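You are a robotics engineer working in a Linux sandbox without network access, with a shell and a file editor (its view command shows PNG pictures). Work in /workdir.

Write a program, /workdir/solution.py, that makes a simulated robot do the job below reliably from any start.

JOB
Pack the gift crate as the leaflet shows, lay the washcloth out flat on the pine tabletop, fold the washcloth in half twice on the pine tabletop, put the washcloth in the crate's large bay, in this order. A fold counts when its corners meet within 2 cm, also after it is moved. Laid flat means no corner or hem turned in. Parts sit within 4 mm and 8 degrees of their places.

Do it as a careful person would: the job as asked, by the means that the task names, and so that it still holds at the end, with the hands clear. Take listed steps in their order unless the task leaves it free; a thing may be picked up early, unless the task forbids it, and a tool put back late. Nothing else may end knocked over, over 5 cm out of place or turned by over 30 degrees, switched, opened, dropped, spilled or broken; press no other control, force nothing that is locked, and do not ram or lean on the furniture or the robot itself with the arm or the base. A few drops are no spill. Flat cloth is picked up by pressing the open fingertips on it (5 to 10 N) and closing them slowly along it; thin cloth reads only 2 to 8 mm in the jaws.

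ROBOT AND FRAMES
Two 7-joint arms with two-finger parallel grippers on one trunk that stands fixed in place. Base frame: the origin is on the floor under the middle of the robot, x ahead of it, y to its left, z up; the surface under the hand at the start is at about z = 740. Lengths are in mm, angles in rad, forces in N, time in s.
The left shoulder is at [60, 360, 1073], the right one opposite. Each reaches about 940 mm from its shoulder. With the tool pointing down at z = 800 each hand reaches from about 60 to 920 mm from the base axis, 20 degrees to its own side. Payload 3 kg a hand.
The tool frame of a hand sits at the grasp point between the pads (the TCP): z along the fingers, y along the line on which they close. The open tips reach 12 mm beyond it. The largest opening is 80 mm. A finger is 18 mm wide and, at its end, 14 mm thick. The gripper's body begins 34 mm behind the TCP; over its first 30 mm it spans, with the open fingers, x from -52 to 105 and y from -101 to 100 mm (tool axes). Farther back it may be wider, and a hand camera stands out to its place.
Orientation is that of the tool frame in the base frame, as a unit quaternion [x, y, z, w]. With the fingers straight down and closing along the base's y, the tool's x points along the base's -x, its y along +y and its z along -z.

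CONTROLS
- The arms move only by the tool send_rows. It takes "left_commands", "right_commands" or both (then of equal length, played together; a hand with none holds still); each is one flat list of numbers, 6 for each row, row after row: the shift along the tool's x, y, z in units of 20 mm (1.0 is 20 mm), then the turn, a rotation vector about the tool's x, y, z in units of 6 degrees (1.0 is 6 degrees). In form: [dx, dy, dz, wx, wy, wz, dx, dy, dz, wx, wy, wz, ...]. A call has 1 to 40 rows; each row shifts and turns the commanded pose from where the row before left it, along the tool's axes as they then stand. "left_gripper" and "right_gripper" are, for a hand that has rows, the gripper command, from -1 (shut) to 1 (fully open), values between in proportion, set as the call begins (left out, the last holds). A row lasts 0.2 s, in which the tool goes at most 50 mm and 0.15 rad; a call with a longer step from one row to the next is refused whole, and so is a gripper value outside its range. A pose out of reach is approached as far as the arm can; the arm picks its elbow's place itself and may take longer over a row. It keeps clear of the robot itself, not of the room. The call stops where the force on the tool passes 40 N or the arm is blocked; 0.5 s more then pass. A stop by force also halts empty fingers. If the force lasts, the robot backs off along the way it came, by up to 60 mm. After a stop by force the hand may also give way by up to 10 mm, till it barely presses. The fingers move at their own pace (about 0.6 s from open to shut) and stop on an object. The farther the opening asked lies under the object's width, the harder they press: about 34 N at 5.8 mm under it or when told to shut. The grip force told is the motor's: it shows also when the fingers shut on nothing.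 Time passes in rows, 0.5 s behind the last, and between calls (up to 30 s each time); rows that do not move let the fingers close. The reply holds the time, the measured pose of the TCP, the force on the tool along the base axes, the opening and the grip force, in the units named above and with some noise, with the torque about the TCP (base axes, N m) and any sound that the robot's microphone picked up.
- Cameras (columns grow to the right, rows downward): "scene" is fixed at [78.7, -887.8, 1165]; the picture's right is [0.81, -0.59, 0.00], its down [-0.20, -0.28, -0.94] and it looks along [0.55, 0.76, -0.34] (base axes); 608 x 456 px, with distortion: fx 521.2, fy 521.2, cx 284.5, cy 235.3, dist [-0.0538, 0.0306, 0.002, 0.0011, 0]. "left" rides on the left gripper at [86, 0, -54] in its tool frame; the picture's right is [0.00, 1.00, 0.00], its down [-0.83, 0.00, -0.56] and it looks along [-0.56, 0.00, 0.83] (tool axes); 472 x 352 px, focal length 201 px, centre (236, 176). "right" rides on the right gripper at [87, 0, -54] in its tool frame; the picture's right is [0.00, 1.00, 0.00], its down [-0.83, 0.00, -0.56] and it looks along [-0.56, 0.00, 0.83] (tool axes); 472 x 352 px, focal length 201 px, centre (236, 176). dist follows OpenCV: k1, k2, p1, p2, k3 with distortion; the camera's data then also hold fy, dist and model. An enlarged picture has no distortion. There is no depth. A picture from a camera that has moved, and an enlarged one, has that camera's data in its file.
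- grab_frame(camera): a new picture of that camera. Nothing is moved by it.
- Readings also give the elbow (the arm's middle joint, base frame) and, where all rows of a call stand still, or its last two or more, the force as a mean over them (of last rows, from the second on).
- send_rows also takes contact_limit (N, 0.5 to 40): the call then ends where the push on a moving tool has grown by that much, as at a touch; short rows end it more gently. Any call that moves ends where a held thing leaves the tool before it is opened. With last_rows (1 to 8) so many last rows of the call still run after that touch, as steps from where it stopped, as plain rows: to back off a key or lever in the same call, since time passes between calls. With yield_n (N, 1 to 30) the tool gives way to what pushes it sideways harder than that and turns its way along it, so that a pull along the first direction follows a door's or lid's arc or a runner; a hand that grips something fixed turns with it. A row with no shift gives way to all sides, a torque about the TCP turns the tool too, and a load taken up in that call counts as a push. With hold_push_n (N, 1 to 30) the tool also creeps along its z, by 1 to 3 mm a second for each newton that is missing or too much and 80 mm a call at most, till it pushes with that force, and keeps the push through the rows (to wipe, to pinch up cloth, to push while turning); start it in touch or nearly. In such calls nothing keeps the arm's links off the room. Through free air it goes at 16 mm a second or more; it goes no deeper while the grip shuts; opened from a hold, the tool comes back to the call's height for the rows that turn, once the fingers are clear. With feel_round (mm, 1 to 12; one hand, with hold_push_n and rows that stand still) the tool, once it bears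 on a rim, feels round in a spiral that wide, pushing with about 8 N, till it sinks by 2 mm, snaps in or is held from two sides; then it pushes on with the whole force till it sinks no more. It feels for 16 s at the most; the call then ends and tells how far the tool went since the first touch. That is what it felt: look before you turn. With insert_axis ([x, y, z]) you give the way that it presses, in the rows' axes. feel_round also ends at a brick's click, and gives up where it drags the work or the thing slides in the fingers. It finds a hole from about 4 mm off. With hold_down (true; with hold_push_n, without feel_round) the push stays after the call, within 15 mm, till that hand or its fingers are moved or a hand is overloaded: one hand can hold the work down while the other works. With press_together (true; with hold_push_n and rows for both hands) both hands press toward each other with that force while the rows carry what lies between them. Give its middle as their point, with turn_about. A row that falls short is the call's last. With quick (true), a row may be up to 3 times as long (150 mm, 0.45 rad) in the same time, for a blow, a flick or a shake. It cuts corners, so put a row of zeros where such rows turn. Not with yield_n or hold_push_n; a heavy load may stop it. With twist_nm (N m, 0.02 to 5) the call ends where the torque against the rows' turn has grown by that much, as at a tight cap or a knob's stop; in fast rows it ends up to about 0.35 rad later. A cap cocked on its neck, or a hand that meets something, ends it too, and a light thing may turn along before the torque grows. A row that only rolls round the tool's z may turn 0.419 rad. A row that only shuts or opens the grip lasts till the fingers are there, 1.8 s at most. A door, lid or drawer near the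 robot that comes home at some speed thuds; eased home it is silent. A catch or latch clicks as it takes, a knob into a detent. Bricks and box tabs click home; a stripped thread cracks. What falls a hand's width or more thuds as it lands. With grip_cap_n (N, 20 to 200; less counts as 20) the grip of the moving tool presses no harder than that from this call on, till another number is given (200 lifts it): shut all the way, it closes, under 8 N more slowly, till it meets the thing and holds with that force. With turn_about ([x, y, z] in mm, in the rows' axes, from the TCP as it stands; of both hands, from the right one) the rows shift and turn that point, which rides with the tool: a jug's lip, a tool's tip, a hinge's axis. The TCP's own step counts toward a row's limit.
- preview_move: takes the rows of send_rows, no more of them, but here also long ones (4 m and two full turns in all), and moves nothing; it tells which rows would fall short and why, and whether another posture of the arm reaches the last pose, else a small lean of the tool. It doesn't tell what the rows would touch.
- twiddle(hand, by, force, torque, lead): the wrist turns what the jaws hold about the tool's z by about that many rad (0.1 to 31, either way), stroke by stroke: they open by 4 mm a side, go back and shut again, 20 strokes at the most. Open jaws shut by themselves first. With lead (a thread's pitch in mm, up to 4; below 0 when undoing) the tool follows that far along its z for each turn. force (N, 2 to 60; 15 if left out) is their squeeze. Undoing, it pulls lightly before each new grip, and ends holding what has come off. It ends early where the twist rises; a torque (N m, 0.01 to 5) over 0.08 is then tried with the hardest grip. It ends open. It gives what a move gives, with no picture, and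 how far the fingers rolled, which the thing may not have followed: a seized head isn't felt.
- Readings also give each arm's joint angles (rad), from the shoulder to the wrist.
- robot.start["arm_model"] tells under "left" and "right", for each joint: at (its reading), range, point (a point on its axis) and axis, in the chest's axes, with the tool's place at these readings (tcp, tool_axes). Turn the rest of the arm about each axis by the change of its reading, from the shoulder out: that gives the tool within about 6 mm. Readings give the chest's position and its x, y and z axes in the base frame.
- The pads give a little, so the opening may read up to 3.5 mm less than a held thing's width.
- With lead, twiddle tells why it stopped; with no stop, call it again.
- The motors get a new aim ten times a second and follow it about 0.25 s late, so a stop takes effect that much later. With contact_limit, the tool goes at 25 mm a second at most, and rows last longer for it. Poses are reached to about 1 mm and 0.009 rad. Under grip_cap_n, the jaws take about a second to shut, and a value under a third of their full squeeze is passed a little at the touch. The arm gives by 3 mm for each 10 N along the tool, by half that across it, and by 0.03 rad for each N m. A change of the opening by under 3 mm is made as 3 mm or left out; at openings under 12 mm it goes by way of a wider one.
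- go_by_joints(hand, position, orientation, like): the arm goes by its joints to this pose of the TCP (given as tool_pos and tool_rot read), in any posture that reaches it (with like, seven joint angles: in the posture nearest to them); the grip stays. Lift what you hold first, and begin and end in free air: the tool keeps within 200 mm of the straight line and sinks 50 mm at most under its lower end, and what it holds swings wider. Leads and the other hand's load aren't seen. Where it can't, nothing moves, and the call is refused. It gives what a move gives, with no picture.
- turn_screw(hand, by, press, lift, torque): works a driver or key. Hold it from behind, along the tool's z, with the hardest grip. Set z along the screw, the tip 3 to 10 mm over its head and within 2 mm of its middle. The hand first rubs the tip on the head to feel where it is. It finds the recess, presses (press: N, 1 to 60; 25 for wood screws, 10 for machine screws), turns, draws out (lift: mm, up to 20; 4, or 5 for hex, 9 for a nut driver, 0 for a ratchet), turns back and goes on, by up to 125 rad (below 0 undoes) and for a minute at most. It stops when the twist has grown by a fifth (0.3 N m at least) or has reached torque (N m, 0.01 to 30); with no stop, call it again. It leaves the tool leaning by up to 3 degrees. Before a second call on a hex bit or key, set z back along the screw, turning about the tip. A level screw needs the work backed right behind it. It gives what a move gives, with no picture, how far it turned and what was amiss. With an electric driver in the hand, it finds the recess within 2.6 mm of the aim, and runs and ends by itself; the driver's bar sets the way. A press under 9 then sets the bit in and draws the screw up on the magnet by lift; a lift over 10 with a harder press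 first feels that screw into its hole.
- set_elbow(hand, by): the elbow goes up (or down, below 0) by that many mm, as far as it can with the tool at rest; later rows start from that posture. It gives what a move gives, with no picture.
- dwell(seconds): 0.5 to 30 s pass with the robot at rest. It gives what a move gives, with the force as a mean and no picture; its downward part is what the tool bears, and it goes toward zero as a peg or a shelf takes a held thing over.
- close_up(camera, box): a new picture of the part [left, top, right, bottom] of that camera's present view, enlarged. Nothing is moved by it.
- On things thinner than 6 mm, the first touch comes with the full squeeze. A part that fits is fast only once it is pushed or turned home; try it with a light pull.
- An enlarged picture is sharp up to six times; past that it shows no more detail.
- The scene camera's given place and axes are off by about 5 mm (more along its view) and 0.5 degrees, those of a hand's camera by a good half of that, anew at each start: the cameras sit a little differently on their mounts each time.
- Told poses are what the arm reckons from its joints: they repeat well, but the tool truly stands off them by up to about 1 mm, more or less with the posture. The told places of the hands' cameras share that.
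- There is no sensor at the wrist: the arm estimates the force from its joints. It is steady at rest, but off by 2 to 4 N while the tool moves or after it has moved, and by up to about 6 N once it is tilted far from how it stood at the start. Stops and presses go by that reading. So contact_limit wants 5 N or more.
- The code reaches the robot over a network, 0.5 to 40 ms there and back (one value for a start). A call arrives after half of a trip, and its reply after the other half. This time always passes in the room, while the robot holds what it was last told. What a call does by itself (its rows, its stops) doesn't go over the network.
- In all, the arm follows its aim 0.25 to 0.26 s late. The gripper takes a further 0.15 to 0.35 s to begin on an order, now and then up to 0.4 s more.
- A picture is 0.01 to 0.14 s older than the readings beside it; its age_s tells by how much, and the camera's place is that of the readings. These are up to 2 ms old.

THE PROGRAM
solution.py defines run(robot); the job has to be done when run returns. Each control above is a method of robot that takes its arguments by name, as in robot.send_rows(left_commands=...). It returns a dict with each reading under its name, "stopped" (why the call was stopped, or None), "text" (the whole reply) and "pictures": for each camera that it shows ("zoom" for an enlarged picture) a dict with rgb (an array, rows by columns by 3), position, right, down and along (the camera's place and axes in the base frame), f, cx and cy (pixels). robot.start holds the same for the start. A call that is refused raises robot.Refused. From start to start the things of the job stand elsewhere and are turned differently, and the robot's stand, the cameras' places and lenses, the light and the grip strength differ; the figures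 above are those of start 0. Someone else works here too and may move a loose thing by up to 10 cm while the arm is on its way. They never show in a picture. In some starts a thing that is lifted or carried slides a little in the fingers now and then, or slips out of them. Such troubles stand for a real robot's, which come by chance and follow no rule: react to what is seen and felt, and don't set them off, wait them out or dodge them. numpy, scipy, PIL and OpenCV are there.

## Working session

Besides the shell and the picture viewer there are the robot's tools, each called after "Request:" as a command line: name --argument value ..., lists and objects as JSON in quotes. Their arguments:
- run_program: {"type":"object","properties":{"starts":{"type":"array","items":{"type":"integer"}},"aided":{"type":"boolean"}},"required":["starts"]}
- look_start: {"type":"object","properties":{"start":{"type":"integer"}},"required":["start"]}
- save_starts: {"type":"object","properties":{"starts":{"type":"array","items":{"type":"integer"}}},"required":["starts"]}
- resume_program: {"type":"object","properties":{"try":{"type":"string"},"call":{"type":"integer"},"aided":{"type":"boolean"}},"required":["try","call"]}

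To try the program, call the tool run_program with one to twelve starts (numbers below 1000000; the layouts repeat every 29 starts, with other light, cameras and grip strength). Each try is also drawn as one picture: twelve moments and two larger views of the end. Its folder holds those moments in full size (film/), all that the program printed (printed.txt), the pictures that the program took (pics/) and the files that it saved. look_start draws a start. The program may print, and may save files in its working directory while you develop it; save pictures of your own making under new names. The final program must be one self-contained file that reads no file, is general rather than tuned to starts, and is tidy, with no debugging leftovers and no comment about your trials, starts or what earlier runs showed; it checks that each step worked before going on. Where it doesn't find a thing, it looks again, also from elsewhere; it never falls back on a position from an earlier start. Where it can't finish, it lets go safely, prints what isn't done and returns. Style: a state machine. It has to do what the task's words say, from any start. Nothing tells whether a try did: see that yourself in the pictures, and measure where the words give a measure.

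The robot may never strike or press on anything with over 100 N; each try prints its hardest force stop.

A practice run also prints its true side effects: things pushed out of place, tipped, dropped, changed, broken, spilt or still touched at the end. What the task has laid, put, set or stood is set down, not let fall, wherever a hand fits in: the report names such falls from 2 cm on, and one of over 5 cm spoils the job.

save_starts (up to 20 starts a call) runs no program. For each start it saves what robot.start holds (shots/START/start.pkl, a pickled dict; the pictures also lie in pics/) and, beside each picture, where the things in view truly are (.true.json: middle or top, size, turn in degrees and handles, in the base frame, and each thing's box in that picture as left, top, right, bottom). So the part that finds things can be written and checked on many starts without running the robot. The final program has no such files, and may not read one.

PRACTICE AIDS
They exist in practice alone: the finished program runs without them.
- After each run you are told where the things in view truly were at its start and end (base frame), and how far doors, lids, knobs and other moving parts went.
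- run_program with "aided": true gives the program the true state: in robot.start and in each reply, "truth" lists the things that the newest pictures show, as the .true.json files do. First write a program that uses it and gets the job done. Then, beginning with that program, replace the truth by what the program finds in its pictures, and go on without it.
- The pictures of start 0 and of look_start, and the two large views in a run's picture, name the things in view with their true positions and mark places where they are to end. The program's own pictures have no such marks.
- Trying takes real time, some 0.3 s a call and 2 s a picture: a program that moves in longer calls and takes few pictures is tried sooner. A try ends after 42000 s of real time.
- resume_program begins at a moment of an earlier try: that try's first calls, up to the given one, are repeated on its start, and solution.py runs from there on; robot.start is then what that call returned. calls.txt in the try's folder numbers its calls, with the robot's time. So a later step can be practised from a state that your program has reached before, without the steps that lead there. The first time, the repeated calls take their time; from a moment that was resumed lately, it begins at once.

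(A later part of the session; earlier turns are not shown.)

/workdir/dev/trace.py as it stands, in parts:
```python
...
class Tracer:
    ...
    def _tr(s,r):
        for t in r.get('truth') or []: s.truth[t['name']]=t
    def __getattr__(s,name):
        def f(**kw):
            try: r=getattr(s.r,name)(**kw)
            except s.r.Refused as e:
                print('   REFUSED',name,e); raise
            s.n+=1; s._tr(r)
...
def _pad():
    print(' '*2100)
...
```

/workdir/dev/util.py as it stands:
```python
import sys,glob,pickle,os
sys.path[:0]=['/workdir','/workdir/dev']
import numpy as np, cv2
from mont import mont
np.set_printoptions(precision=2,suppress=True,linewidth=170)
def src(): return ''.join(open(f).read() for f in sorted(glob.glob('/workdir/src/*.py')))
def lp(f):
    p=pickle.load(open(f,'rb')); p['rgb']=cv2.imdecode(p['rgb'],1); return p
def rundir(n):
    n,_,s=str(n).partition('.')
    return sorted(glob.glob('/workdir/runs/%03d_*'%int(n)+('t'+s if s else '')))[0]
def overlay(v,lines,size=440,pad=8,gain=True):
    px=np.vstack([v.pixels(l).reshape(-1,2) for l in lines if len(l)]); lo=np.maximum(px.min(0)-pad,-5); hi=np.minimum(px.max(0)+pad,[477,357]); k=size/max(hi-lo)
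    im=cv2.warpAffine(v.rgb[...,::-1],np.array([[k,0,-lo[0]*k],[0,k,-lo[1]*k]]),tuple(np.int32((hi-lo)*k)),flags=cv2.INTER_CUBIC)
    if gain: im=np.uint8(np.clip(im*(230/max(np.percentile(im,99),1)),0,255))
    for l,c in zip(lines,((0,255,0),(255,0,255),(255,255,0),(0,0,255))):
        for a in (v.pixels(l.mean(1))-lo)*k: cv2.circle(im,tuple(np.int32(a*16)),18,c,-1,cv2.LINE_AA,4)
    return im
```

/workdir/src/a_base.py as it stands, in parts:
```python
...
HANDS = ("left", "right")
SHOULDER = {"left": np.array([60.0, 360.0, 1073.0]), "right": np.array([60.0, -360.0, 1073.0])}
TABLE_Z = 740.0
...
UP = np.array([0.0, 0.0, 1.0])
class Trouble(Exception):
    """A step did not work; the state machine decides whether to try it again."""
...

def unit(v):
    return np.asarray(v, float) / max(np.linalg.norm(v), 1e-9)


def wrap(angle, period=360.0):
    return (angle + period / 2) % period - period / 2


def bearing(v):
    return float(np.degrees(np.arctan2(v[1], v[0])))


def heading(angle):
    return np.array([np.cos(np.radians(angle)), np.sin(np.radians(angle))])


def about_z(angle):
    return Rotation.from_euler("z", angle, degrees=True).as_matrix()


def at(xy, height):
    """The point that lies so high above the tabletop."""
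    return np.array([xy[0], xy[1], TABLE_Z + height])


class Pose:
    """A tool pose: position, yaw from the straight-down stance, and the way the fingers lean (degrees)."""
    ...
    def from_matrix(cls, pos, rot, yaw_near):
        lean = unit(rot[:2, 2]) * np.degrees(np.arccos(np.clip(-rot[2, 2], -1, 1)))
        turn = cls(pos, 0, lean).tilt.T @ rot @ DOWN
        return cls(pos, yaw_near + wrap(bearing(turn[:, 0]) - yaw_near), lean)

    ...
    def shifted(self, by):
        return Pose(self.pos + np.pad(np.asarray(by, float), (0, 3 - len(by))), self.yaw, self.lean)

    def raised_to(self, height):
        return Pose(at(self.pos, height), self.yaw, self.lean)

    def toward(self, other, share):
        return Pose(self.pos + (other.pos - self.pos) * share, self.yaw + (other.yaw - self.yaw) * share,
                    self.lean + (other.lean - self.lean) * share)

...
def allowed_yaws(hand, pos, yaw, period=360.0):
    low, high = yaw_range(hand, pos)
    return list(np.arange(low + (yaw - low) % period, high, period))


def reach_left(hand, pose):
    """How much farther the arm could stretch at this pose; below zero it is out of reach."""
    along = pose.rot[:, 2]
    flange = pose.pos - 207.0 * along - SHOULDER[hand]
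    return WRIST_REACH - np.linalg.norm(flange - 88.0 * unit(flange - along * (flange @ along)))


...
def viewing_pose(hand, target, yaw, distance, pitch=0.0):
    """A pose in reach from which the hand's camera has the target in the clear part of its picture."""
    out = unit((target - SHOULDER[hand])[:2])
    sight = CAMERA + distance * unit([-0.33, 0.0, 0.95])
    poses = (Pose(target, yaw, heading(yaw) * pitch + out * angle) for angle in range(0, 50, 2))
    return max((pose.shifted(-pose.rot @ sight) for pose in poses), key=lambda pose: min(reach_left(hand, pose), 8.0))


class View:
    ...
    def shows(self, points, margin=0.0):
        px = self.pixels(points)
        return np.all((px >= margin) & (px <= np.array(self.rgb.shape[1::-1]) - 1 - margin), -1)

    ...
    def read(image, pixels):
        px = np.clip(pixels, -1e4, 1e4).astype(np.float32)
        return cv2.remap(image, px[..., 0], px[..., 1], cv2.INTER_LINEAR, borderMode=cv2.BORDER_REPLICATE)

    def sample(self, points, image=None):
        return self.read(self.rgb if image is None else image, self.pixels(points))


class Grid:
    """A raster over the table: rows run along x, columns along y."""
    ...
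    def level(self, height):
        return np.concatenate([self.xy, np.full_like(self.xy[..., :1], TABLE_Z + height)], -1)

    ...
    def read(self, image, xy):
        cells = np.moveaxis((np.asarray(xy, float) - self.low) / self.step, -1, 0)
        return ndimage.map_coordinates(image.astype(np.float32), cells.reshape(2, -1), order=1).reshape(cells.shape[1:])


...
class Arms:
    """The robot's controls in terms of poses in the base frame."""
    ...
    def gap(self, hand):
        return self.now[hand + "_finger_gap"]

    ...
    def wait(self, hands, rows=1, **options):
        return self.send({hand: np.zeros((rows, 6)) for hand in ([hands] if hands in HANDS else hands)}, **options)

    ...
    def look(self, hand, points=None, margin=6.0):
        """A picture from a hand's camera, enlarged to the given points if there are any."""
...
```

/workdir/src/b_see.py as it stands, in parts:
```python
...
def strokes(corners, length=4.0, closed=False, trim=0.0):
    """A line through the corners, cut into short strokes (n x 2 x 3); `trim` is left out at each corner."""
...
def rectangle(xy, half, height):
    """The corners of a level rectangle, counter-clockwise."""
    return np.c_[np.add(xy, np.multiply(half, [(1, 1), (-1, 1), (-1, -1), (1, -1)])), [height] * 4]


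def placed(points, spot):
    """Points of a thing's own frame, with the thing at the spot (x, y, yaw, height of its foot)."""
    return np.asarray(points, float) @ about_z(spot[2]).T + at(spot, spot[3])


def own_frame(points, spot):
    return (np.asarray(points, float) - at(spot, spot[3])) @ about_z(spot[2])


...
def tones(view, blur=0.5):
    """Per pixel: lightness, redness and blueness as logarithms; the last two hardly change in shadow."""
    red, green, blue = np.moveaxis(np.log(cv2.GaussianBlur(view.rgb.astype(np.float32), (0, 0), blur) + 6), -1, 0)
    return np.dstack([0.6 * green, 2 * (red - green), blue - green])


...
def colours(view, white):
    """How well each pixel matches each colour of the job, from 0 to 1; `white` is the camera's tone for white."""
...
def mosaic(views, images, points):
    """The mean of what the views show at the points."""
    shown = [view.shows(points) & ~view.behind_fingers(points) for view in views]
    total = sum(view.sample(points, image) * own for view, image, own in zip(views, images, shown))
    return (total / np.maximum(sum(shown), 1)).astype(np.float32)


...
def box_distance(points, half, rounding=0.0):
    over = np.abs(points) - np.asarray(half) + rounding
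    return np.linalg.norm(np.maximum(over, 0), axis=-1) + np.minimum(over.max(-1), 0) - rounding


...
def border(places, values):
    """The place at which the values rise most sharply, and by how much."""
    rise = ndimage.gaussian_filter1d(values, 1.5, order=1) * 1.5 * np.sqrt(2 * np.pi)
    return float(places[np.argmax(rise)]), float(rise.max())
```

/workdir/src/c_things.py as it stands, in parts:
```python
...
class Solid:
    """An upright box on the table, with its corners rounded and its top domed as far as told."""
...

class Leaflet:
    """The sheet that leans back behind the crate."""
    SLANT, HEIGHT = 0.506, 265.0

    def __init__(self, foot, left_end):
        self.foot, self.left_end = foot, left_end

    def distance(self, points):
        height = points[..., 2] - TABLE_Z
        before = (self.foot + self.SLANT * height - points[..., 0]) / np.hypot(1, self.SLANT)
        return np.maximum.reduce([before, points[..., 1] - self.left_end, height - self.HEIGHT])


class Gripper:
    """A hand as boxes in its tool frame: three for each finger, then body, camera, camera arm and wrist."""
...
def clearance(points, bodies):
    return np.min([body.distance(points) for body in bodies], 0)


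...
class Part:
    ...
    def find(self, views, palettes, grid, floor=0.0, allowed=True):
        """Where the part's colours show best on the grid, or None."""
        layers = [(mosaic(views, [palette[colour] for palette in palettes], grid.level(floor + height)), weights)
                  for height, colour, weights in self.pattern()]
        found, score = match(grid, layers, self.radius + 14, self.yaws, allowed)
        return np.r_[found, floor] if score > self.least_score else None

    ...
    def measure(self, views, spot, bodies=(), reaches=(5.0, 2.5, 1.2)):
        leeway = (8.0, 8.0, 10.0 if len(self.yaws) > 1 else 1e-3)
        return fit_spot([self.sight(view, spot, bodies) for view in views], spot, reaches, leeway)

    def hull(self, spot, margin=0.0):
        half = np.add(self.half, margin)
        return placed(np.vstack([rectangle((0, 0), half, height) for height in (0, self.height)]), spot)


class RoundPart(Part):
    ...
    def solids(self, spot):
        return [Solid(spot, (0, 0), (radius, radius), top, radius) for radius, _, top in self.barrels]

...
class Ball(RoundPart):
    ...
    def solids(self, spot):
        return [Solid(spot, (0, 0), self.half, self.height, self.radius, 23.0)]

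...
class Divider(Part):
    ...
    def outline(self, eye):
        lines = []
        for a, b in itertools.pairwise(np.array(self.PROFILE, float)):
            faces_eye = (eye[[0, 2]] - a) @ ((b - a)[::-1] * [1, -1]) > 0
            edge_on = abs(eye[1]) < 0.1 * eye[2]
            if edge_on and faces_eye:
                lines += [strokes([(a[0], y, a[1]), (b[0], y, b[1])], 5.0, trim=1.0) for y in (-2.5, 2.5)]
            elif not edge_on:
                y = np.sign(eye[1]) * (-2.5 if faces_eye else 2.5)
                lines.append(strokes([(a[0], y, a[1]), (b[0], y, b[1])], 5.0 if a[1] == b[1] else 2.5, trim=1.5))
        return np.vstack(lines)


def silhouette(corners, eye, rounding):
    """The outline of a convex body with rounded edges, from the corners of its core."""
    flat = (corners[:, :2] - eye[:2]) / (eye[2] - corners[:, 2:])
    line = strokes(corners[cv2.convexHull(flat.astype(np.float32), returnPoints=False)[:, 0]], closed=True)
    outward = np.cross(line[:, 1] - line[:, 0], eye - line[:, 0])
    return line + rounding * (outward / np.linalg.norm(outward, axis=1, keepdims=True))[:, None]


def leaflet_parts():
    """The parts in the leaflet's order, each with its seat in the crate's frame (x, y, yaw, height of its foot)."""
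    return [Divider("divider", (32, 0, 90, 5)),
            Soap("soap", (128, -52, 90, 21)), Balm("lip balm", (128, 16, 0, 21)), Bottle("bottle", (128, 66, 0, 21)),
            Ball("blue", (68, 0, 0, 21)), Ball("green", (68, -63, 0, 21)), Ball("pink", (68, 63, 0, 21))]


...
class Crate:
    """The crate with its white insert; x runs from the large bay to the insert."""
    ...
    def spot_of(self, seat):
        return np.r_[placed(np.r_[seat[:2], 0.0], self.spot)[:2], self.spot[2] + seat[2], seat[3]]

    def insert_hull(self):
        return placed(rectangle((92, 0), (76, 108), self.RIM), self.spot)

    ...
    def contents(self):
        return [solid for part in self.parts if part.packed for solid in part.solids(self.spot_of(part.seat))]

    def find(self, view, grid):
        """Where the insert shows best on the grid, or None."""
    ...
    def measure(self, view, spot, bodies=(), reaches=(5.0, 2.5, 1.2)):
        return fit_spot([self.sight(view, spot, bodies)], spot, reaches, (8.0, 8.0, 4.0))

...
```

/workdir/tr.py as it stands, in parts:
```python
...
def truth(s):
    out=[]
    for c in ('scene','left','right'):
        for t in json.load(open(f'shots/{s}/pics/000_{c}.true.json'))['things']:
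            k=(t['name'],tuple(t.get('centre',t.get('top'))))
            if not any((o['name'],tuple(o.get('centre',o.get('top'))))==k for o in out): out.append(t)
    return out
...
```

View /workdir/tmp/a.png

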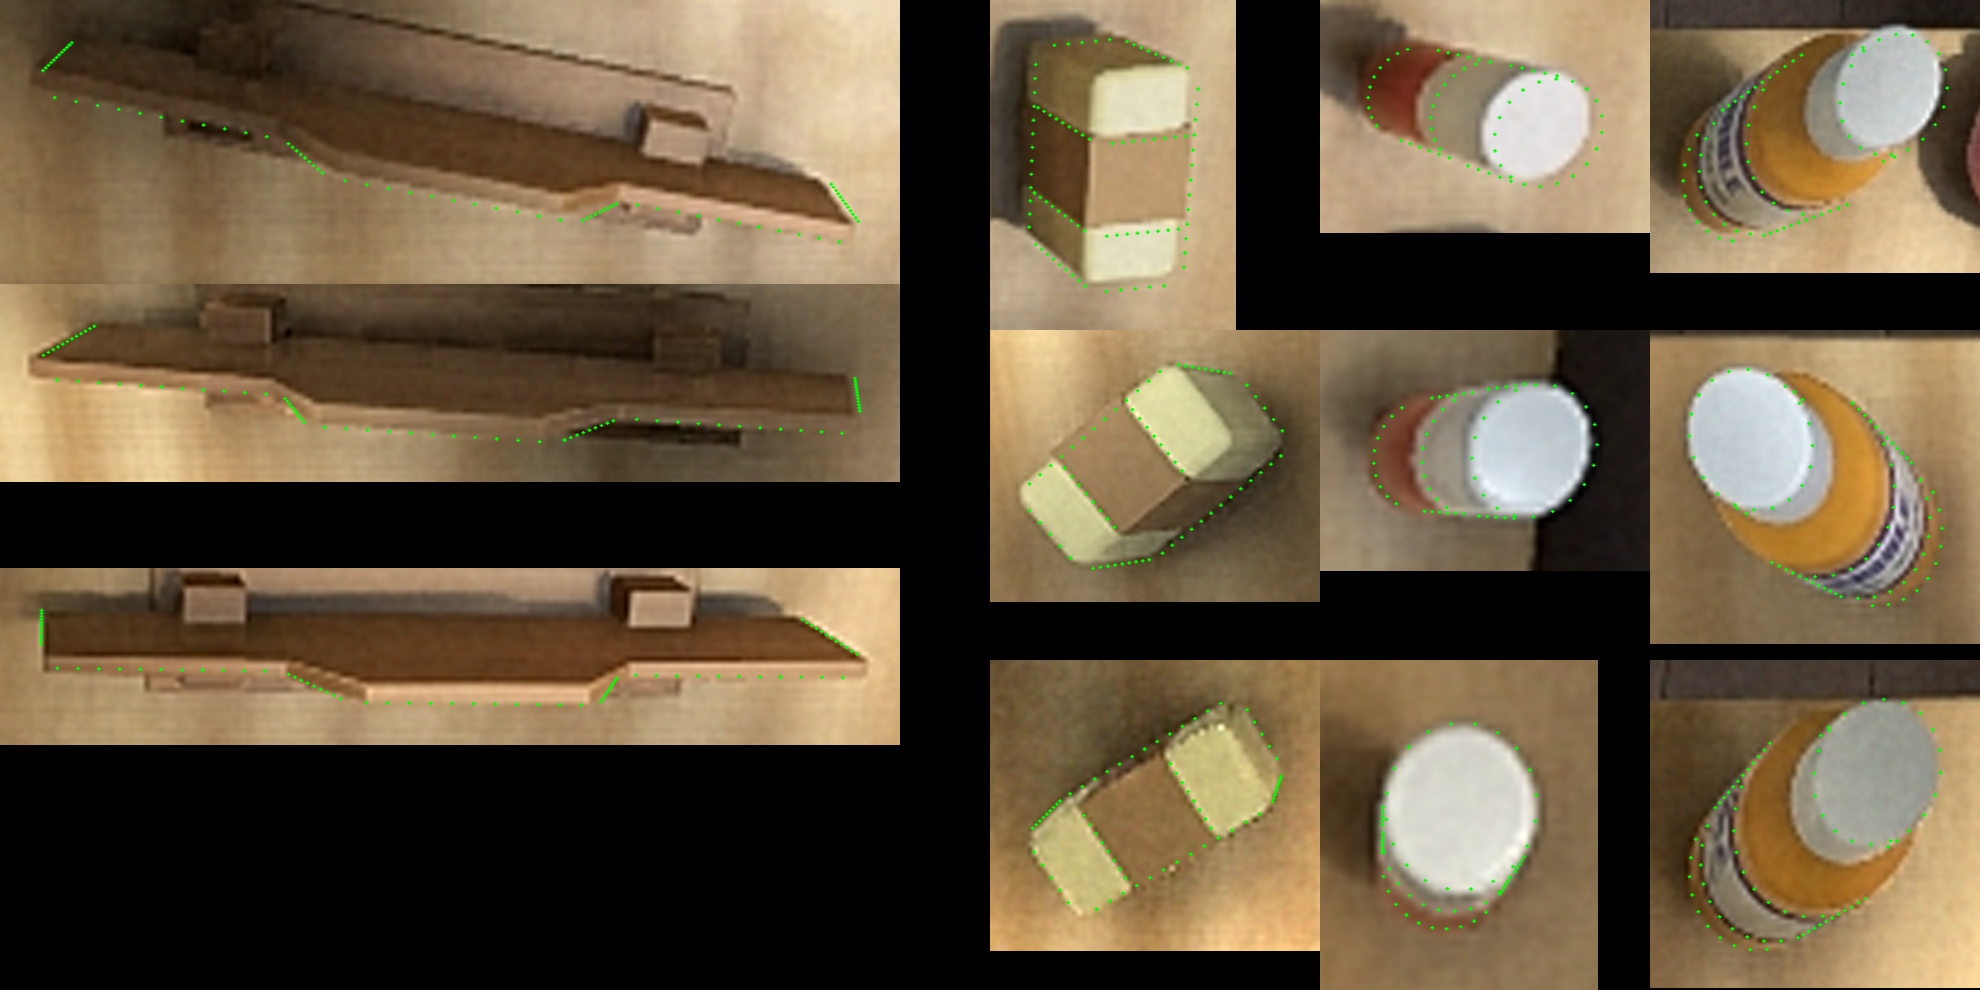

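```bash
cd /workdir && python3 - <<'E'
s=open('src/c_things.py').read()
a=s.index("        lines = []\n        for a, b in itertools.pairwise(np.array(self.PROFILE"); b=s.index("def silhouette")
s=s[:a]+'''        """From the side its near face shows; from above, its top with the bends of the tab."""
        def face(y, profile):
            return strokes([(x, y, z) for x, z in profile], trim=1.5)

        if abs(eye[1]) > 0.1 * eye[2]:
            return face(2.5 * np.sign(eye[1]), self.PROFILE)
        top = (np.array(self.PROFILE) * [np.sign(eye[0]), 1])[1:7]
        bends = [strokes([(x, -1.8, z), (x, 1.8, z)], 0.6) for x, z in top[[0, 1, 2, 3, 5]]]
        return np.vstack([face(-2.5, top[:4]), face(2.5, top[:4])] + bends)


'''+s[b:]
open('src/c_things.py','w').write(s)
E
cat > src/d_plan.py <<'E'


# ---------------------------------------------------------------- planning grips and ways

PITCHES = (0.0, -10.0, 10.0, -20.0, 20.0, -30.0, -40.0)


def grip_pose(part, spot, yaw, pitch):
    return Pose(at(spot, spot[3] + part.grip_height), yaw, heading(yaw) * pitch)


def grips_at(hand, part, spot, bodies, play):
    """The grips that fit at a spot with the jaws `play` wider than the part: (pitch, width) -> [(cost, pose)]."""
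    bodies = [body for body in bodies if body.distance(at(spot, 30.0)) < 200.0]
    skins = {width: Gripper(None, width + play).skin() for _, width, _ in part.grips}
    grips = {}
    for pitch, (turn, width, cost) in itertools.product(PITCHES, part.grips):
        for yaw in allowed_yaws(hand, spot, spot[2] + turn):
            pose, skin = grip_pose(part, spot, yaw, pitch), skins[width]
            spare = min(reach_left(hand, pose), reach_left(hand, pose.shifted(UP * 90)))
            if spare < 0:
                continue
            room = np.min(clearance(pose.place(skin), bodies) / np.where(skin[:, 2] > -34, 1.0, 2.5))
            if room > 0.5:
                total = cost + 30 * np.exp(-room / 2.5) + 6 * np.exp(-spare / 8) + abs(pitch) / 10
                grips.setdefault((pitch, width), []).append((total, pose))
    return grips


class Transfer:
    """How one hand takes a part and where it leaves it; `seat` is in the crate's frame."""
    TAKE_PLAY, LEAVE_PLAY = 16.0, 5.0

    def __init__(self, hand, part, seat, pitch, width, take, leave):
        self.hand, self.part, self.seat, self.pitch, self.width = hand, part, seat, pitch, width
        self.take, self.leave = take, leave

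    @classmethod
    def best(cls, part, crate, seat, bodies, hand_costs):
        options = []
        for hand, extra in hand_costs.items():
            takes = grips_at(hand, part, part.spot, bodies, cls.TAKE_PLAY)
            leaves = grips_at(hand, part, crate.spot_of(seat), bodies, cls.LEAVE_PLAY) if takes else {}
            options += [(extra + a + b + abs(take.yaw - leave.yaw) / 90, (hand, part, seat, *grip, take, leave))
                        for grip in takes for a, take in takes[grip] for b, leave in leaves.get(grip, ())]
        return cls(*min(options, key=lambda option: option[0])[1]) if options else None


class Hold:
    """How a part sits in a hand: its own frame in the tool's."""

    def __init__(self, rot, pos):
        self.rot, self.pos = rot, pos

    @classmethod
    def of(cls, spot, pose):
        return cls(pose.rot.T @ about_z(spot[2]), pose.rot.T @ (at(spot, spot[3]) - pose.pos))

    def slid(self, by):
        """After a shift and a turn (degrees) about the TCP."""
        turn = Rotation.from_rotvec(np.radians(by[3:])).as_matrix()
        return Hold(turn @ self.rot, turn @ self.pos + by[:3])

    def in_tool(self, points):
        return np.asarray(points, float) @ self.rot.T + self.pos

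    def pose_for(self, spot, yaw_near):
        """The tool pose that stands the part upright at the spot."""
        rot = about_z(spot[2]) @ self.rot.T
        return Pose.from_matrix(at(spot, spot[3]) - rot @ self.pos, rot, yaw_near)


def route(start, goal, skin, bodies, room=14.0):
    """Waypoints that go up, across at the lowest height that leaves room, and down."""
    ends = [start.pos[2] - TABLE_Z, goal.pos[2] - TABLE_Z]
    count = int(np.linalg.norm(goal.pos - start.pos) / 12 + abs(goal.yaw - start.yaw) / 7) + 2
    for height in np.arange(min(ends), max(max(ends), 300.0) + 20.0, 20.0):
        a, b = start.raised_to(max(height, ends[0])), goal.raised_to(max(height, ends[1]))
        if all(clearance(a.toward(b, share).place(skin), bodies).min() > room for share in np.linspace(0, 1, count)):
            break
    return [a] * bool(height > ends[0]) + [b] * bool(height > ends[1]) + [goal]
E
python3 - <<'E'
s=open('/workdir/src/c_things.py').read()
s=s.replace('''class Leaflet:''','''class Table:
    """The tabletop, by its near, right and left edges."""

    def __init__(self, near, right, left):
        self.near, self.right, self.left = near, right, left

    def distance(self, points):
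        return points[..., 2] - TABLE_Z

    def holds(self, xy):
        return (xy[..., 0] > self.near) & (xy[..., 1] > self.right) & (xy[..., 1] < self.left)


class Leaflet:''')
s=s.replace('''    def hull(self, spot, margin=0.0):
        half = np.add(self.half, margin)
        return placed(np.vstack([rectangle((0, 0), half, height) for height in (0, self.height)]), spot)
''','''    def hull(self, margin=0.0):
        """Points round its foot and its top."""
        return np.vstack([strokes(rectangle((0, 0), np.add(self.half, margin), height), 8.0, closed=True)[:, 0]
                          for height in (0, self.height)])
''')
open('/workdir/src/c_things.py','w').write(s)
E
cat > src/e_scene.py <<'E'


# ---------------------------------------------------------------- what is known of the table

class Scene:
    """What has been seen so far, and the moves that keep clear of it."""
    REST_POSES = {"left": Pose(at((450, 380), 320), 0, (-14, 0)), "right": Pose(at((450, -400), 300), 45)}

    def __init__(self, arms):
        self.arms, self.parts = arms, leaflet_parts()
        self.crate = Crate(self.parts)
        self.table = self.leaflet = self.rest = None
        self.white = {hand: np.zeros(3) for hand in HANDS}
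        self.calibrated = set()

    def bodies(self, but=None):
        found = [body for body in (self.table, self.leaflet, self.rest) if body]
        if self.crate.spot is not None:
            found += self.crate.solids() + self.crate.contents()
        return found + [solid for part in self.parts if part is not but and not part.packed and part.spot is not None
                        for solid in part.solids(part.spot)]

    def screens(self, hand, but=None):
        """What may hide an edge from a hand's camera."""
        loose = [part for part in self.parts if part is not but and (part.packed or part.spot is not None)]
        return [Gripper(self.arms.pose(hand), self.arms.gap(hand))] + [
            solid for part in loose for solid in part.solids(self.crate.spot_of(part.seat) if part.packed else part.spot)]

    def travel(self, hand, goal, load=(), **options):
        """Take a hand, and the points of its load, to a pose over everything that is in the way."""
        skin = np.vstack([Gripper(None, self.arms.gap(hand)).skin(), np.reshape(load, (-1, 3))])
        bodies = self.bodies(but=options.pop("but", None))
        way = route(self.arms.pose(hand), goal, skin, bodies) if bodies else [goal]
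        stopped = self.arms.move({hand: way}, **options)
        if stopped:
            raise Trouble(f"the {hand} hand was stopped on its way: {stopped}")

    def park(self, hand):
        if np.linalg.norm(self.arms.pose(hand).pos - self.REST_POSES[hand].pos) > 20:
            self.travel(hand, self.REST_POSES[hand])

    def view_of(self, hand, points, turn, distance, pitch=0.0, aside=(0.0, 0.0)):
        """Go and take a picture of the points; `turn` is the hand's yaw from the direction of its arm."""
        target = np.mean(points, 0) + np.r_[aside, 0.0]
        yaw = bearing(target - SHOULDER[hand]) + (turn if hand == "right" else -turn)
        self.travel(hand, viewing_pose(hand, target, yaw, distance, pitch), gap=80, rest=1)
        return self.arms.look(hand, points)

    def find_crate(self):
        """Look over the table from one place after another until the insert shows."""
        grid = Grid((330, -480), (960, 380), 2.0)
        self.park("left")
        for xy in ((620, -120), (690, -20), (540, -220), (690, -260), (540, 20)):
            self.travel("right", Pose(at(xy, 340)), gap=80)
            view = self.arms.look("right")
            spot = self.crate.find(view, grid)
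            if spot is not None:
                self.crate.spot = spot
                return view
        raise Trouble("the crate is nowhere to be seen")

    def calibrate(self, hand):
        """Learn how the hand's camera sits on its mount, and what white looks like to it."""
        views, screens = [], []
        for turn, distance, aside in ((-30, 220, (-30, 50)), (0, 200, (0, -110)), (90, 220, (-110, 0)),
                                      (180, 200, (-20, 60)), (180, 220, (-30, -100))):
            aside = np.multiply(aside, (1, 1 if hand == "right" else -1))
            views.append(self.view_of(hand, self.crate.insert_hull(), turn, distance, aside=aside))
            screens.append(self.screens(hand))
        spot, mount, share = self.crate.calibrate(views, screens)
        if share < 0.6:
            raise Trouble("the pictures of the crate do not agree")
        seam = placed(strokes([(98, -85, Crate.INSERT), (98, 85, Crate.INSERT)]), spot)
        insert = np.median([view.sample(seam, tones(view)).reshape(-1, 3) for view in views], (0, 1))
        self.white[hand] = insert * [0, 1, 1] + [0.0, -0.05, 0.1]       # the insert is a little warmer than white
        self.crate.spot, self.arms.mount[hand] = spot, mount
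        self.calibrated.add(hand)

    def find_bounds(self, views):
        """The table's edges and the leaflet, from where the pine ends."""
        palettes = [colours(view, self.white["right"]) for view in views]
        x, y = self.crate.spot[:2]

        def edge(low, high, axis, sign, colour="pine", slant=None):
            grid = Grid(low, high, 2.0)
            points = grid.level(0.0)
            if slant:
                points[..., 2] += (points[..., 0] - slant) / Leaflet.SLANT
            shown = mosaic(views, [np.ones_like(palette[colour]) for palette in palettes], points)
            share = mosaic(views, [palette[colour] for palette in palettes], points).sum(1 - axis)
            seen = shown.sum(1 - axis) > 10
            places = np.moveaxis(grid.xy, axis, 0)[seen, 0, axis]
            place, rise = border(places, sign * share[seen] / shown.sum(1 - axis)[seen]) if seen.any() else (0, 0)
            if rise < 0.15:
                raise Trouble("an edge of the table or the leaflet does not show")
            return place

        near = edge((x - 350, y - 300), (x - 120, y + 400), 0, 1)
        right = edge((near + 20, y - 520), (near + 330, y - 200), 1, 1)
        left = edge((near + 20, y + 300), (near + 450, y + 650), 1, -1)
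        foot = edge((x + 90, right + 50), (x + 330, right + 230), 0, -1)
        end = edge((foot + 25, right + 300), (foot + 70, right + 600), 1, -1, "white", foot)
        self.table, self.leaflet = Table(near, right, left), Leaflet(foot, end)

    def free_table(self, grid):
        points = grid.level(0.0)
        beside = box_distance(own_frame(points, self.crate.spot)[..., :2], Crate.HALF)
        return self.table.holds(grid.xy) & (beside > 5) & (self.leaflet.distance(points) > 0)

    def survey(self):
        """Find the loose parts beside the crate; returns the pictures."""
        x, y = self.crate.spot[:2]
        area = np.vstack([placed(rectangle((0, 0), (215, 135), height), (x - 20, y - 245, 0, 0)) for height in (0, 50)])
        return [self.view_of("right", area, 80, 340, -15, (aside, 0)) for aside in (60, -70)]

    def find_parts(self, views):
        palettes = [colours(view, self.white["right"]) for view in views]
        grid = Grid((self.table.near - 60, self.table.right - 60), (self.leaflet.foot + 60, self.crate.spot[1]), 2.0)
        for part in self.parts:
            if not part.packed:
                spot = part.find(views, palettes, grid, getattr(part, "REST", 0.0), self.free_table(grid))
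                part.spot = None if spot is None else part.measure(views, spot)[0]
E
cat > src/f_pack.py <<'E'


# ---------------------------------------------------------------- packing the crate

class Packer:
    """The steps that bring one part after another to its seat."""
    GRIP_N = 30
    HOVER = 3.0         # a part is lined up this far above its place

    def __init__(self, scene):
        self.scene, self.arms, self.crate = scene, scene.arms, scene.crate
        self.move = self.hold = None

    def next_part(self):
        return next((part for part in self.scene.parts if not part.packed), None)

    def plan(self):
        """Choose hand and grip; a part that no hand can both take and seat changes hands in the large bay."""
        part = self.next_part()
        if part.spot is None:
            raise Trouble(f"the {part.name} is not to be seen")
        bodies = self.scene.bodies(but=part)
        self.move = (Transfer.best(part, self.crate, part.seat, bodies, {"right": 0.0, "left": 3.0})
                     or Transfer.best(part, self.crate, np.r_[Crate.BAY, 0.0, Crate.FLOOR], bodies, {"right": 0.0}))
        if not self.move:
            raise Trouble(f"no grip fits the {part.name}")
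        self.scene.park(other(self.move.hand))
        if self.move.hand not in self.scene.calibrated:
            self.scene.calibrate(self.move.hand)

    def sight_part(self, view, within):
        """Find the part again near where it was; returns how far it had moved."""
        part, hand = self.move.part, self.move.hand
        span = within + part.radius + 16
        grid = Grid(part.spot[:2] - span, part.spot[:2] + span, 1.5)
        near = np.linalg.norm(grid.xy - part.spot[:2], axis=-1) < within
        spot = part.find([view], [colours(view, self.scene.white[hand])], grid, part.spot[3], near)
        if spot is None:
            raise Trouble(f"the {part.name} is no longer where it was")
        spot[2] = part.spot[2] + wrap(spot[2] - part.spot[2], 180)
        spot, _ = part.measure([view], spot, self.scene.screens(hand, but=part))
        moved = np.linalg.norm(spot[:2] - part.spot[:2]) + abs(spot[2] - part.spot[2]) / 2
        part.spot = spot
        return moved

    def fit_part(self, reaches):
        part, hand = self.move.part, self.move.hand
        view = self.arms.look(hand, placed(part.hull(6.0), part.spot))
        spot, share = part.measure([view], part.spot, self.scene.screens(hand, but=part), reaches)
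        if share < 0.3:
            raise Trouble(f"the {part.name} is not between the fingers")
        part.spot = spot

    def take_pose(self):
        part, yaw = self.move.part, self.move.take.yaw
        if len(part.yaws) > 1:
            yaw += wrap(part.spot[2] - yaw, 90)
        return grip_pose(part, part.spot, yaw, self.move.pitch)

    def pick(self):
        part, hand, arms = self.move.part, self.move.hand, self.arms
        if isinstance(part, Divider):
            aside = heading(part.spot[2] + 90) * 75 * -np.sign(heading(part.spot[2] + 90)[1])
            target = at(part.spot[:2] + aside, 30)
            self.scene.travel(hand, viewing_pose(hand, target, self.move.take.yaw, 230, -12), gap=80, rest=1)
            moved = self.sight_part(arms.look(hand, placed(part.hull(25.0), part.spot)), 30)
            self.scene.rest = Solid(np.r_[part.spot[:3], 0.0], (0, 0), (70, 20), 19.0)
        above = self.take_pose().raised_to(part.spot[3] + part.height + 32)
        self.scene.travel(hand, above, gap=self.move.width + Transfer.TAKE_PLAY, rest=1)
        if isinstance(part, Divider):
            arms.look(hand, placed(part.hull(10.0), part.spot))
        else:
            moved = self.sight_part(arms.look(hand, placed(part.hull(22.0), part.spot)), 25)
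        if moved > 7:
            raise Trouble(f"the {part.name} has been moved")
        take = self.take_pose()
        if arms.move({hand: [take.raised_to(part.spot[3] + part.height + 20), take]}, step=5, contact_limit=7):
            raise Trouble(f"the fingers met something above the {part.name}")
        arms.move({hand: take})
        arms.look(hand, placed(part.hull(6.0), part.spot))
        arms.wait(hand, gap=0, grip_cap_n=self.GRIP_N)
        self.check_grip()
        arms.look(hand, placed(part.hull(6.0), part.spot))
        self.hold = Hold.of(part.spot, arms.pose(hand))
        self.hold = Hold(Hold.of(part.spot, take).rot, self.hold.pos * [1, 0, 1])

    def check_grip(self):
        if not -4.5 < self.arms.gap(self.move.hand) - self.move.width < 3.0:
            raise Trouble(f"the {self.move.part.name} is not in the jaws")

    def seat_pose(self, height, offset=(0.0, 0.0)):
        """The pose that holds the part over its seat with its foot at this height."""
        move = self.move
        spot = self.crate.spot_of(move.seat + np.r_[offset, 0.0, 0.0])
        yaw = bearing((move.leave.rot @ self.hold.rot)[:, 0])
        if len(move.part.yaws) > 1:
            yaw += wrap(spot[2] - yaw, 180)
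        return self.hold.pose_for(np.r_[spot[:2], yaw, height], move.leave.yaw)

    def sight_crate(self):
        hand, part = self.move.hand, self.move.part
        pose = self.arms.pose(hand)
        foot = pose.place(self.hold.pos)
        held = part.solids(np.r_[foot[:2], bearing((pose.rot @ self.hold.rot)[:, 0]), foot[2] - TABLE_Z])
        view = self.arms.look(hand, self.crate.insert_hull())
        spot, share = self.crate.measure(view, self.crate.spot, self.scene.screens(hand, but=part) + held)
        if share > 0.5:
            self.crate.spot = spot

    def carry(self):
        part, hand, arms = self.move.part, self.move.hand, self.arms
        arms.move({hand: arms.pose(hand).shifted(UP * 22)}, step=11)
        self.check_grip()
        self.scene.travel(hand, self.seat_pose(Crate.RIM + 16), self.hold.in_tool(part.hull()), but=part, step=30)
        self.check_grip()

    def insert(self):
        part, hand, arms, seat = self.move.part, self.move.hand, self.arms, self.move.seat
        mouth = part.mouth if seat is part.seat else seat[3]
        self.sight_crate()
        arms.look(hand, arms.pose(hand).place(self.hold.in_tool(part.hull(6.0))))
        for offset in [(0.0, 0.0)] + [1.1 * heading(angle) for angle in (0, 180, 90, 270, 45, 225, 135, 315)]:
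            for _ in range(4):
                arms.move({hand: self.seat_pose(mouth + self.HOVER, offset)}, step=8)
                miss = arms.pose(hand).place(self.hold.pos) - self.seat_pose(0, offset).place(self.hold.pos)
                if np.linalg.norm(miss[:2]) < 0.3:
                    break
            arms.move({hand: [self.seat_pose(mouth - 4, offset), self.seat_pose(seat[3] - 8, offset)]},
                      step=(2, 3), contact_limit=7)
            depth = arms.pose(hand).place(self.hold.pos)[2] - TABLE_Z
            print("DEPTH", part.name, offset, round(depth, 1))
            if depth < max(mouth - 6, seat[3] + 2):
                break
        else:
            raise Trouble(f"the {part.name} does not go in")
        arms.wait(hand, gap=self.move.width + Transfer.LEAVE_PLAY + 3 * (self.move.width < 10))
        arms.move({hand: arms.pose(hand).raised_to(seat[3] + part.height + 32)}, step=15)
        self.hold, part.spot, part.packed = None, self.crate.spot_of(seat), seat is part.seat
        arms.look(hand, placed(part.hull(22.0), part.spot))
E
cat >> src/a_base.py <<'E'
E
python3 - <<'E'
s=open('/workdir/src/a_base.py').read()
s=s.replace('''def unit(v):''','''def other(hand):
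    return HANDS[hand == "left"]


def unit(v):''')
open('/workdir/src/a_base.py','w').write(s)
s=open('/workdir/dev/trace.py').read()
s=s.replace('''                for t in r.get('truth') or []:
                    if t['name']=='washcloth' and''','''                for t in r.get('truth') or []:
                    if 'foot_top_z' in t:
                        k=(t['name'],tuple(t['centre']),t['yaw'],t['tilt'])
                        if k not in s.seen and s.n>3: print('        ~',t['name'],np.int32(t['centre']).tolist(),'y%d t%d'%(t['yaw'],t['tilt']))
                        s.seen.add(k)
                    if t['name']=='washcloth' and''').replace("s.n=0;","s.n=0; s.seen=set();")
open('/workdir/dev/trace.py','w').write(s)
E
cat > dev/x6.py <<'E'
np.set_printoptions(precision=2,suppress=True,linewidth=170)
_fo=fit_outline
def fit_outline(s,p,g,*a):
    r=_fo(s,p,g,*a); print('      FIT',r[0],'d',r[0]-g,'q%.2f'%r[1],[len(x[2]) for x in s]); return r
def run(robot):
    try: run_(robot)
    except Trouble as e: print('TROUBLE',e)
    finally: _pad()
def run_(robot):
    R=Tracer(robot); A=Arms(R); S=Scene(A); K=Packer(S)
    v=S.find_crate(); vl=A.look('left'); S.calibrate('right'); V=S.survey(); S.find_bounds(V+[v,vl]); S.find_parts(V)
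    print('BOUNDS',vars(S.table),vars(S.leaflet),R.truth.get('pine tabletop'))
    n=0
    while K.next_part() and n<4:
        try:
            K.plan(); m=K.move; print('PLAN',m.part.name,m.hand,m.pitch,m.width,m.take.yaw,m.leave.yaw,m.seat)
            K.pick(); K.carry(); K.insert()
        except Trouble as e:
            print('TROUBLE',e); n+=1
            if K.hold and A.gap(m.hand)>1.5: return
            K.hold=None
            A.move({m.hand:A.pose(m.hand).raised_to(150)}); S.find_parts(S.survey())
    S.park('left')
    S.view_of('right',S.crate.insert_hull(),0,260,-15)
E
cat src/*.py dev/trace.py dev/x6.py > solution.py
cat > dev/g8.py <<'E'
from util import *
from tr import truth
import time
exec(src())
NAME={'divider':'crate divider','soap':'guest soap','lip balm':'lip balm','bottle':'bubble bath bottle'}
for s in map(int,sys.argv[1:]):
    T=truth(s); g=lambda n:[t for t in T if t['name']==n]
    c=np.array(g("crate's large bay")[0]['top'][:2])+[64.5,0]
    S=Scene(None); S.crate.spot=np.r_[c,0,0]; S.table=Table(c[0]-203,c[1]-360,c[1]+490); S.leaflet=Leaflet(c[0]+180,c[1]+85); balls=g('gift ball')
    for p in S.parts:
        t=g(NAME[p.name])[0] if p.name in NAME else balls.pop(); p.spot=np.r_[t['centre'][:2],t['yaw'],t['foot_top_z'][0]-740]
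    S.rest=Solid(np.r_[S.parts[0].spot[:3],0],(0,0),(70,20),19); t0=time.time(); o='%2d'%s
    for p in S.parts:
        B=S.bodies(but=p); m=Transfer.best(p,S.crate,p.seat,B,{'right':0,'left':3})
        if not m:
            seat=np.r_[Crate.BAY,0,5]; m=Transfer.best(p,S.crate,seat,B,{'right':0}); o+=' RELAY%s'%bool(m); p.spot=S.crate.spot_of(seat); m=Transfer.best(p,S.crate,p.seat,B,{'right':0,'left':3})
        o+=' |%s %s p%d w%d %d>%d r%.0f,%.1f'%(p.name[:3],m.hand[0],m.pitch,m.width,m.take.yaw,m.leave.yaw,*[clearance(q.place(Gripper(None,m.width+k).skin()),B).min() for q,k in((m.take,16),(m.leave,5))]) if m else ' NONE'
        p.packed=True
    print(o,'%.0fs'%(time.time()-t0))
print(len(Gripper(None,40).skin()))
E
python3 dev/g8.py 0 1 2 13 14 15 20 21 23 25
```

```text
 0 |div r p0 w5 175>90 r20,4.0 RELAYTrue |soa r p0 w56 90>0 r16,3.2 |lip r p0 w19 -9>0 r30,13.3 |bot r p0 w34 131>135 r39,16.0 |blu r p0 w48 28>15 r12,5.5 |gre r p0 w48 75>119 r20,1.9 |pin r p-10 w48 188>225 r18,1.8 5s
 1 |div r p0 w5 175>90 r20,4.0 |soa r p10 w56 78>0 r6,1.9 |lip r p-10 w19 -3>0 r19,13.2 |bot r p0 w34 138>135 r38,16.0 |blu r p0 w48 -72>15 r20,5.5 |gre r p0 w48 119>120 r20,1.9 |pin r p-10 w48 168>225 r18,1.8 4s
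 2 |div r p0 w5 1>90 r16,4.0 |soa r p-40 w56 115>180 r11,1.0 |lip r p10 w19 44>15 r33,12.1 |bot r p20 w34 11>45 r40,12.8 |blu r p0 w48 -41>15 r20,5.5 |gre r p0 w48 116>120 r20,1.9 |pin r p-10 w48 198>225 r18,1.8 2s
13 |div r p0 w5 1>90 r12,4.0 RELAYTrue |soa r p0 w56 89>0 r16,3.2 |lip r p10 w19 7>0 r24,13.2 |bot r p10 w34 -39>-29 r20,7.2 |blu r p0 w48 14>15 r20,5.5 |gre r p0 w48 -11>-59 r20,1.9 |pin r p-10 w48 141>135 r18,0.8 3s
14 |div r p-10 w5 180>90 r6,2.6 |soa r p20 w56 11>0 r14,1.2 |lip r p-30 w19 -81>180 r10,10.2 |bot r p-30 w34 111>210 r18,1.9 |blu r p-10 w48 193>195 r18,4.1 |gre r p0 w48 -5>-60 r20,1.9 |pin r p20 w48 48>45 r17,1.4 2s
15 |div l p0 w5 -185>-89 r17,4.0 RELAYTrue |soa l p-30 w56 -89>-180 r6,1.0 |lip l p-20 w19 -178>-180 r22,11.6 |bot l p-40 w34 -219>-195 r1,4.6 |blu r p20 w48 20>15 r17,3.1 |gre r p10 w48 54>60 r18,1.2 |pin l p-10 w48 -158>-135 r18,1.8 2s
20 |div r p0 w5 174>90 r20,4.0 |soa r p0 w56 3>0 r10,3.2 |lip r p0 w19 6>0 r20,13.3 |bot r p-10 w34 139>135 r30,14.7 |blu r p0 w48 -3>15 r20,5.5 |gre r p0 w48 111>119 r20,1.9 |pin r p-10 w48 129>135 r18,0.8 2s
21 |div r p10 w5 3>90 r8,2.6 RELAYTrue |soa r p-20 w56 89>180 r7,1.2 |lip r p-30 w19 -62>180 r31,10.2 |bot r p-30 w34 194>210 r29,1.9 |blu r p-10 w48 95>180 r18,4.1 |gre r p0 w48 125>120 r17,1.9 |pin r p20 w48 52>45 r17,1.4 2s
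23 |div r p0 w5 10>90 r20,4.0 |soa r p-10 w56 115>179 r9,1.9 |lip r p-20 w19 132>180 r11,11.6 |bot r p-30 w34 153>225 r31,9.9 |blu r p0 w48 76>15 r20,5.5 |gre r p0 w48 -62>-59 r20,1.9 |pin r p-10 w48 195>224 r18,1.8 3s
25 |div l p0 w5 -173>-89 r16,4.0 |soa l p20 w56 -107>0 r15,1.2 RELAYTrue |lip l p-20 w19 -194>-195 r29,11.0 RELAYTrue |bot l p10 w34 -44>-44 r35,14.7 |blu l p0 w48 14>15 r20,5.5 |gre r p10 w48 173>60 r15,1.2 |pin l p-10 w48 -189>-135 r18,1.8 4s
1432
```

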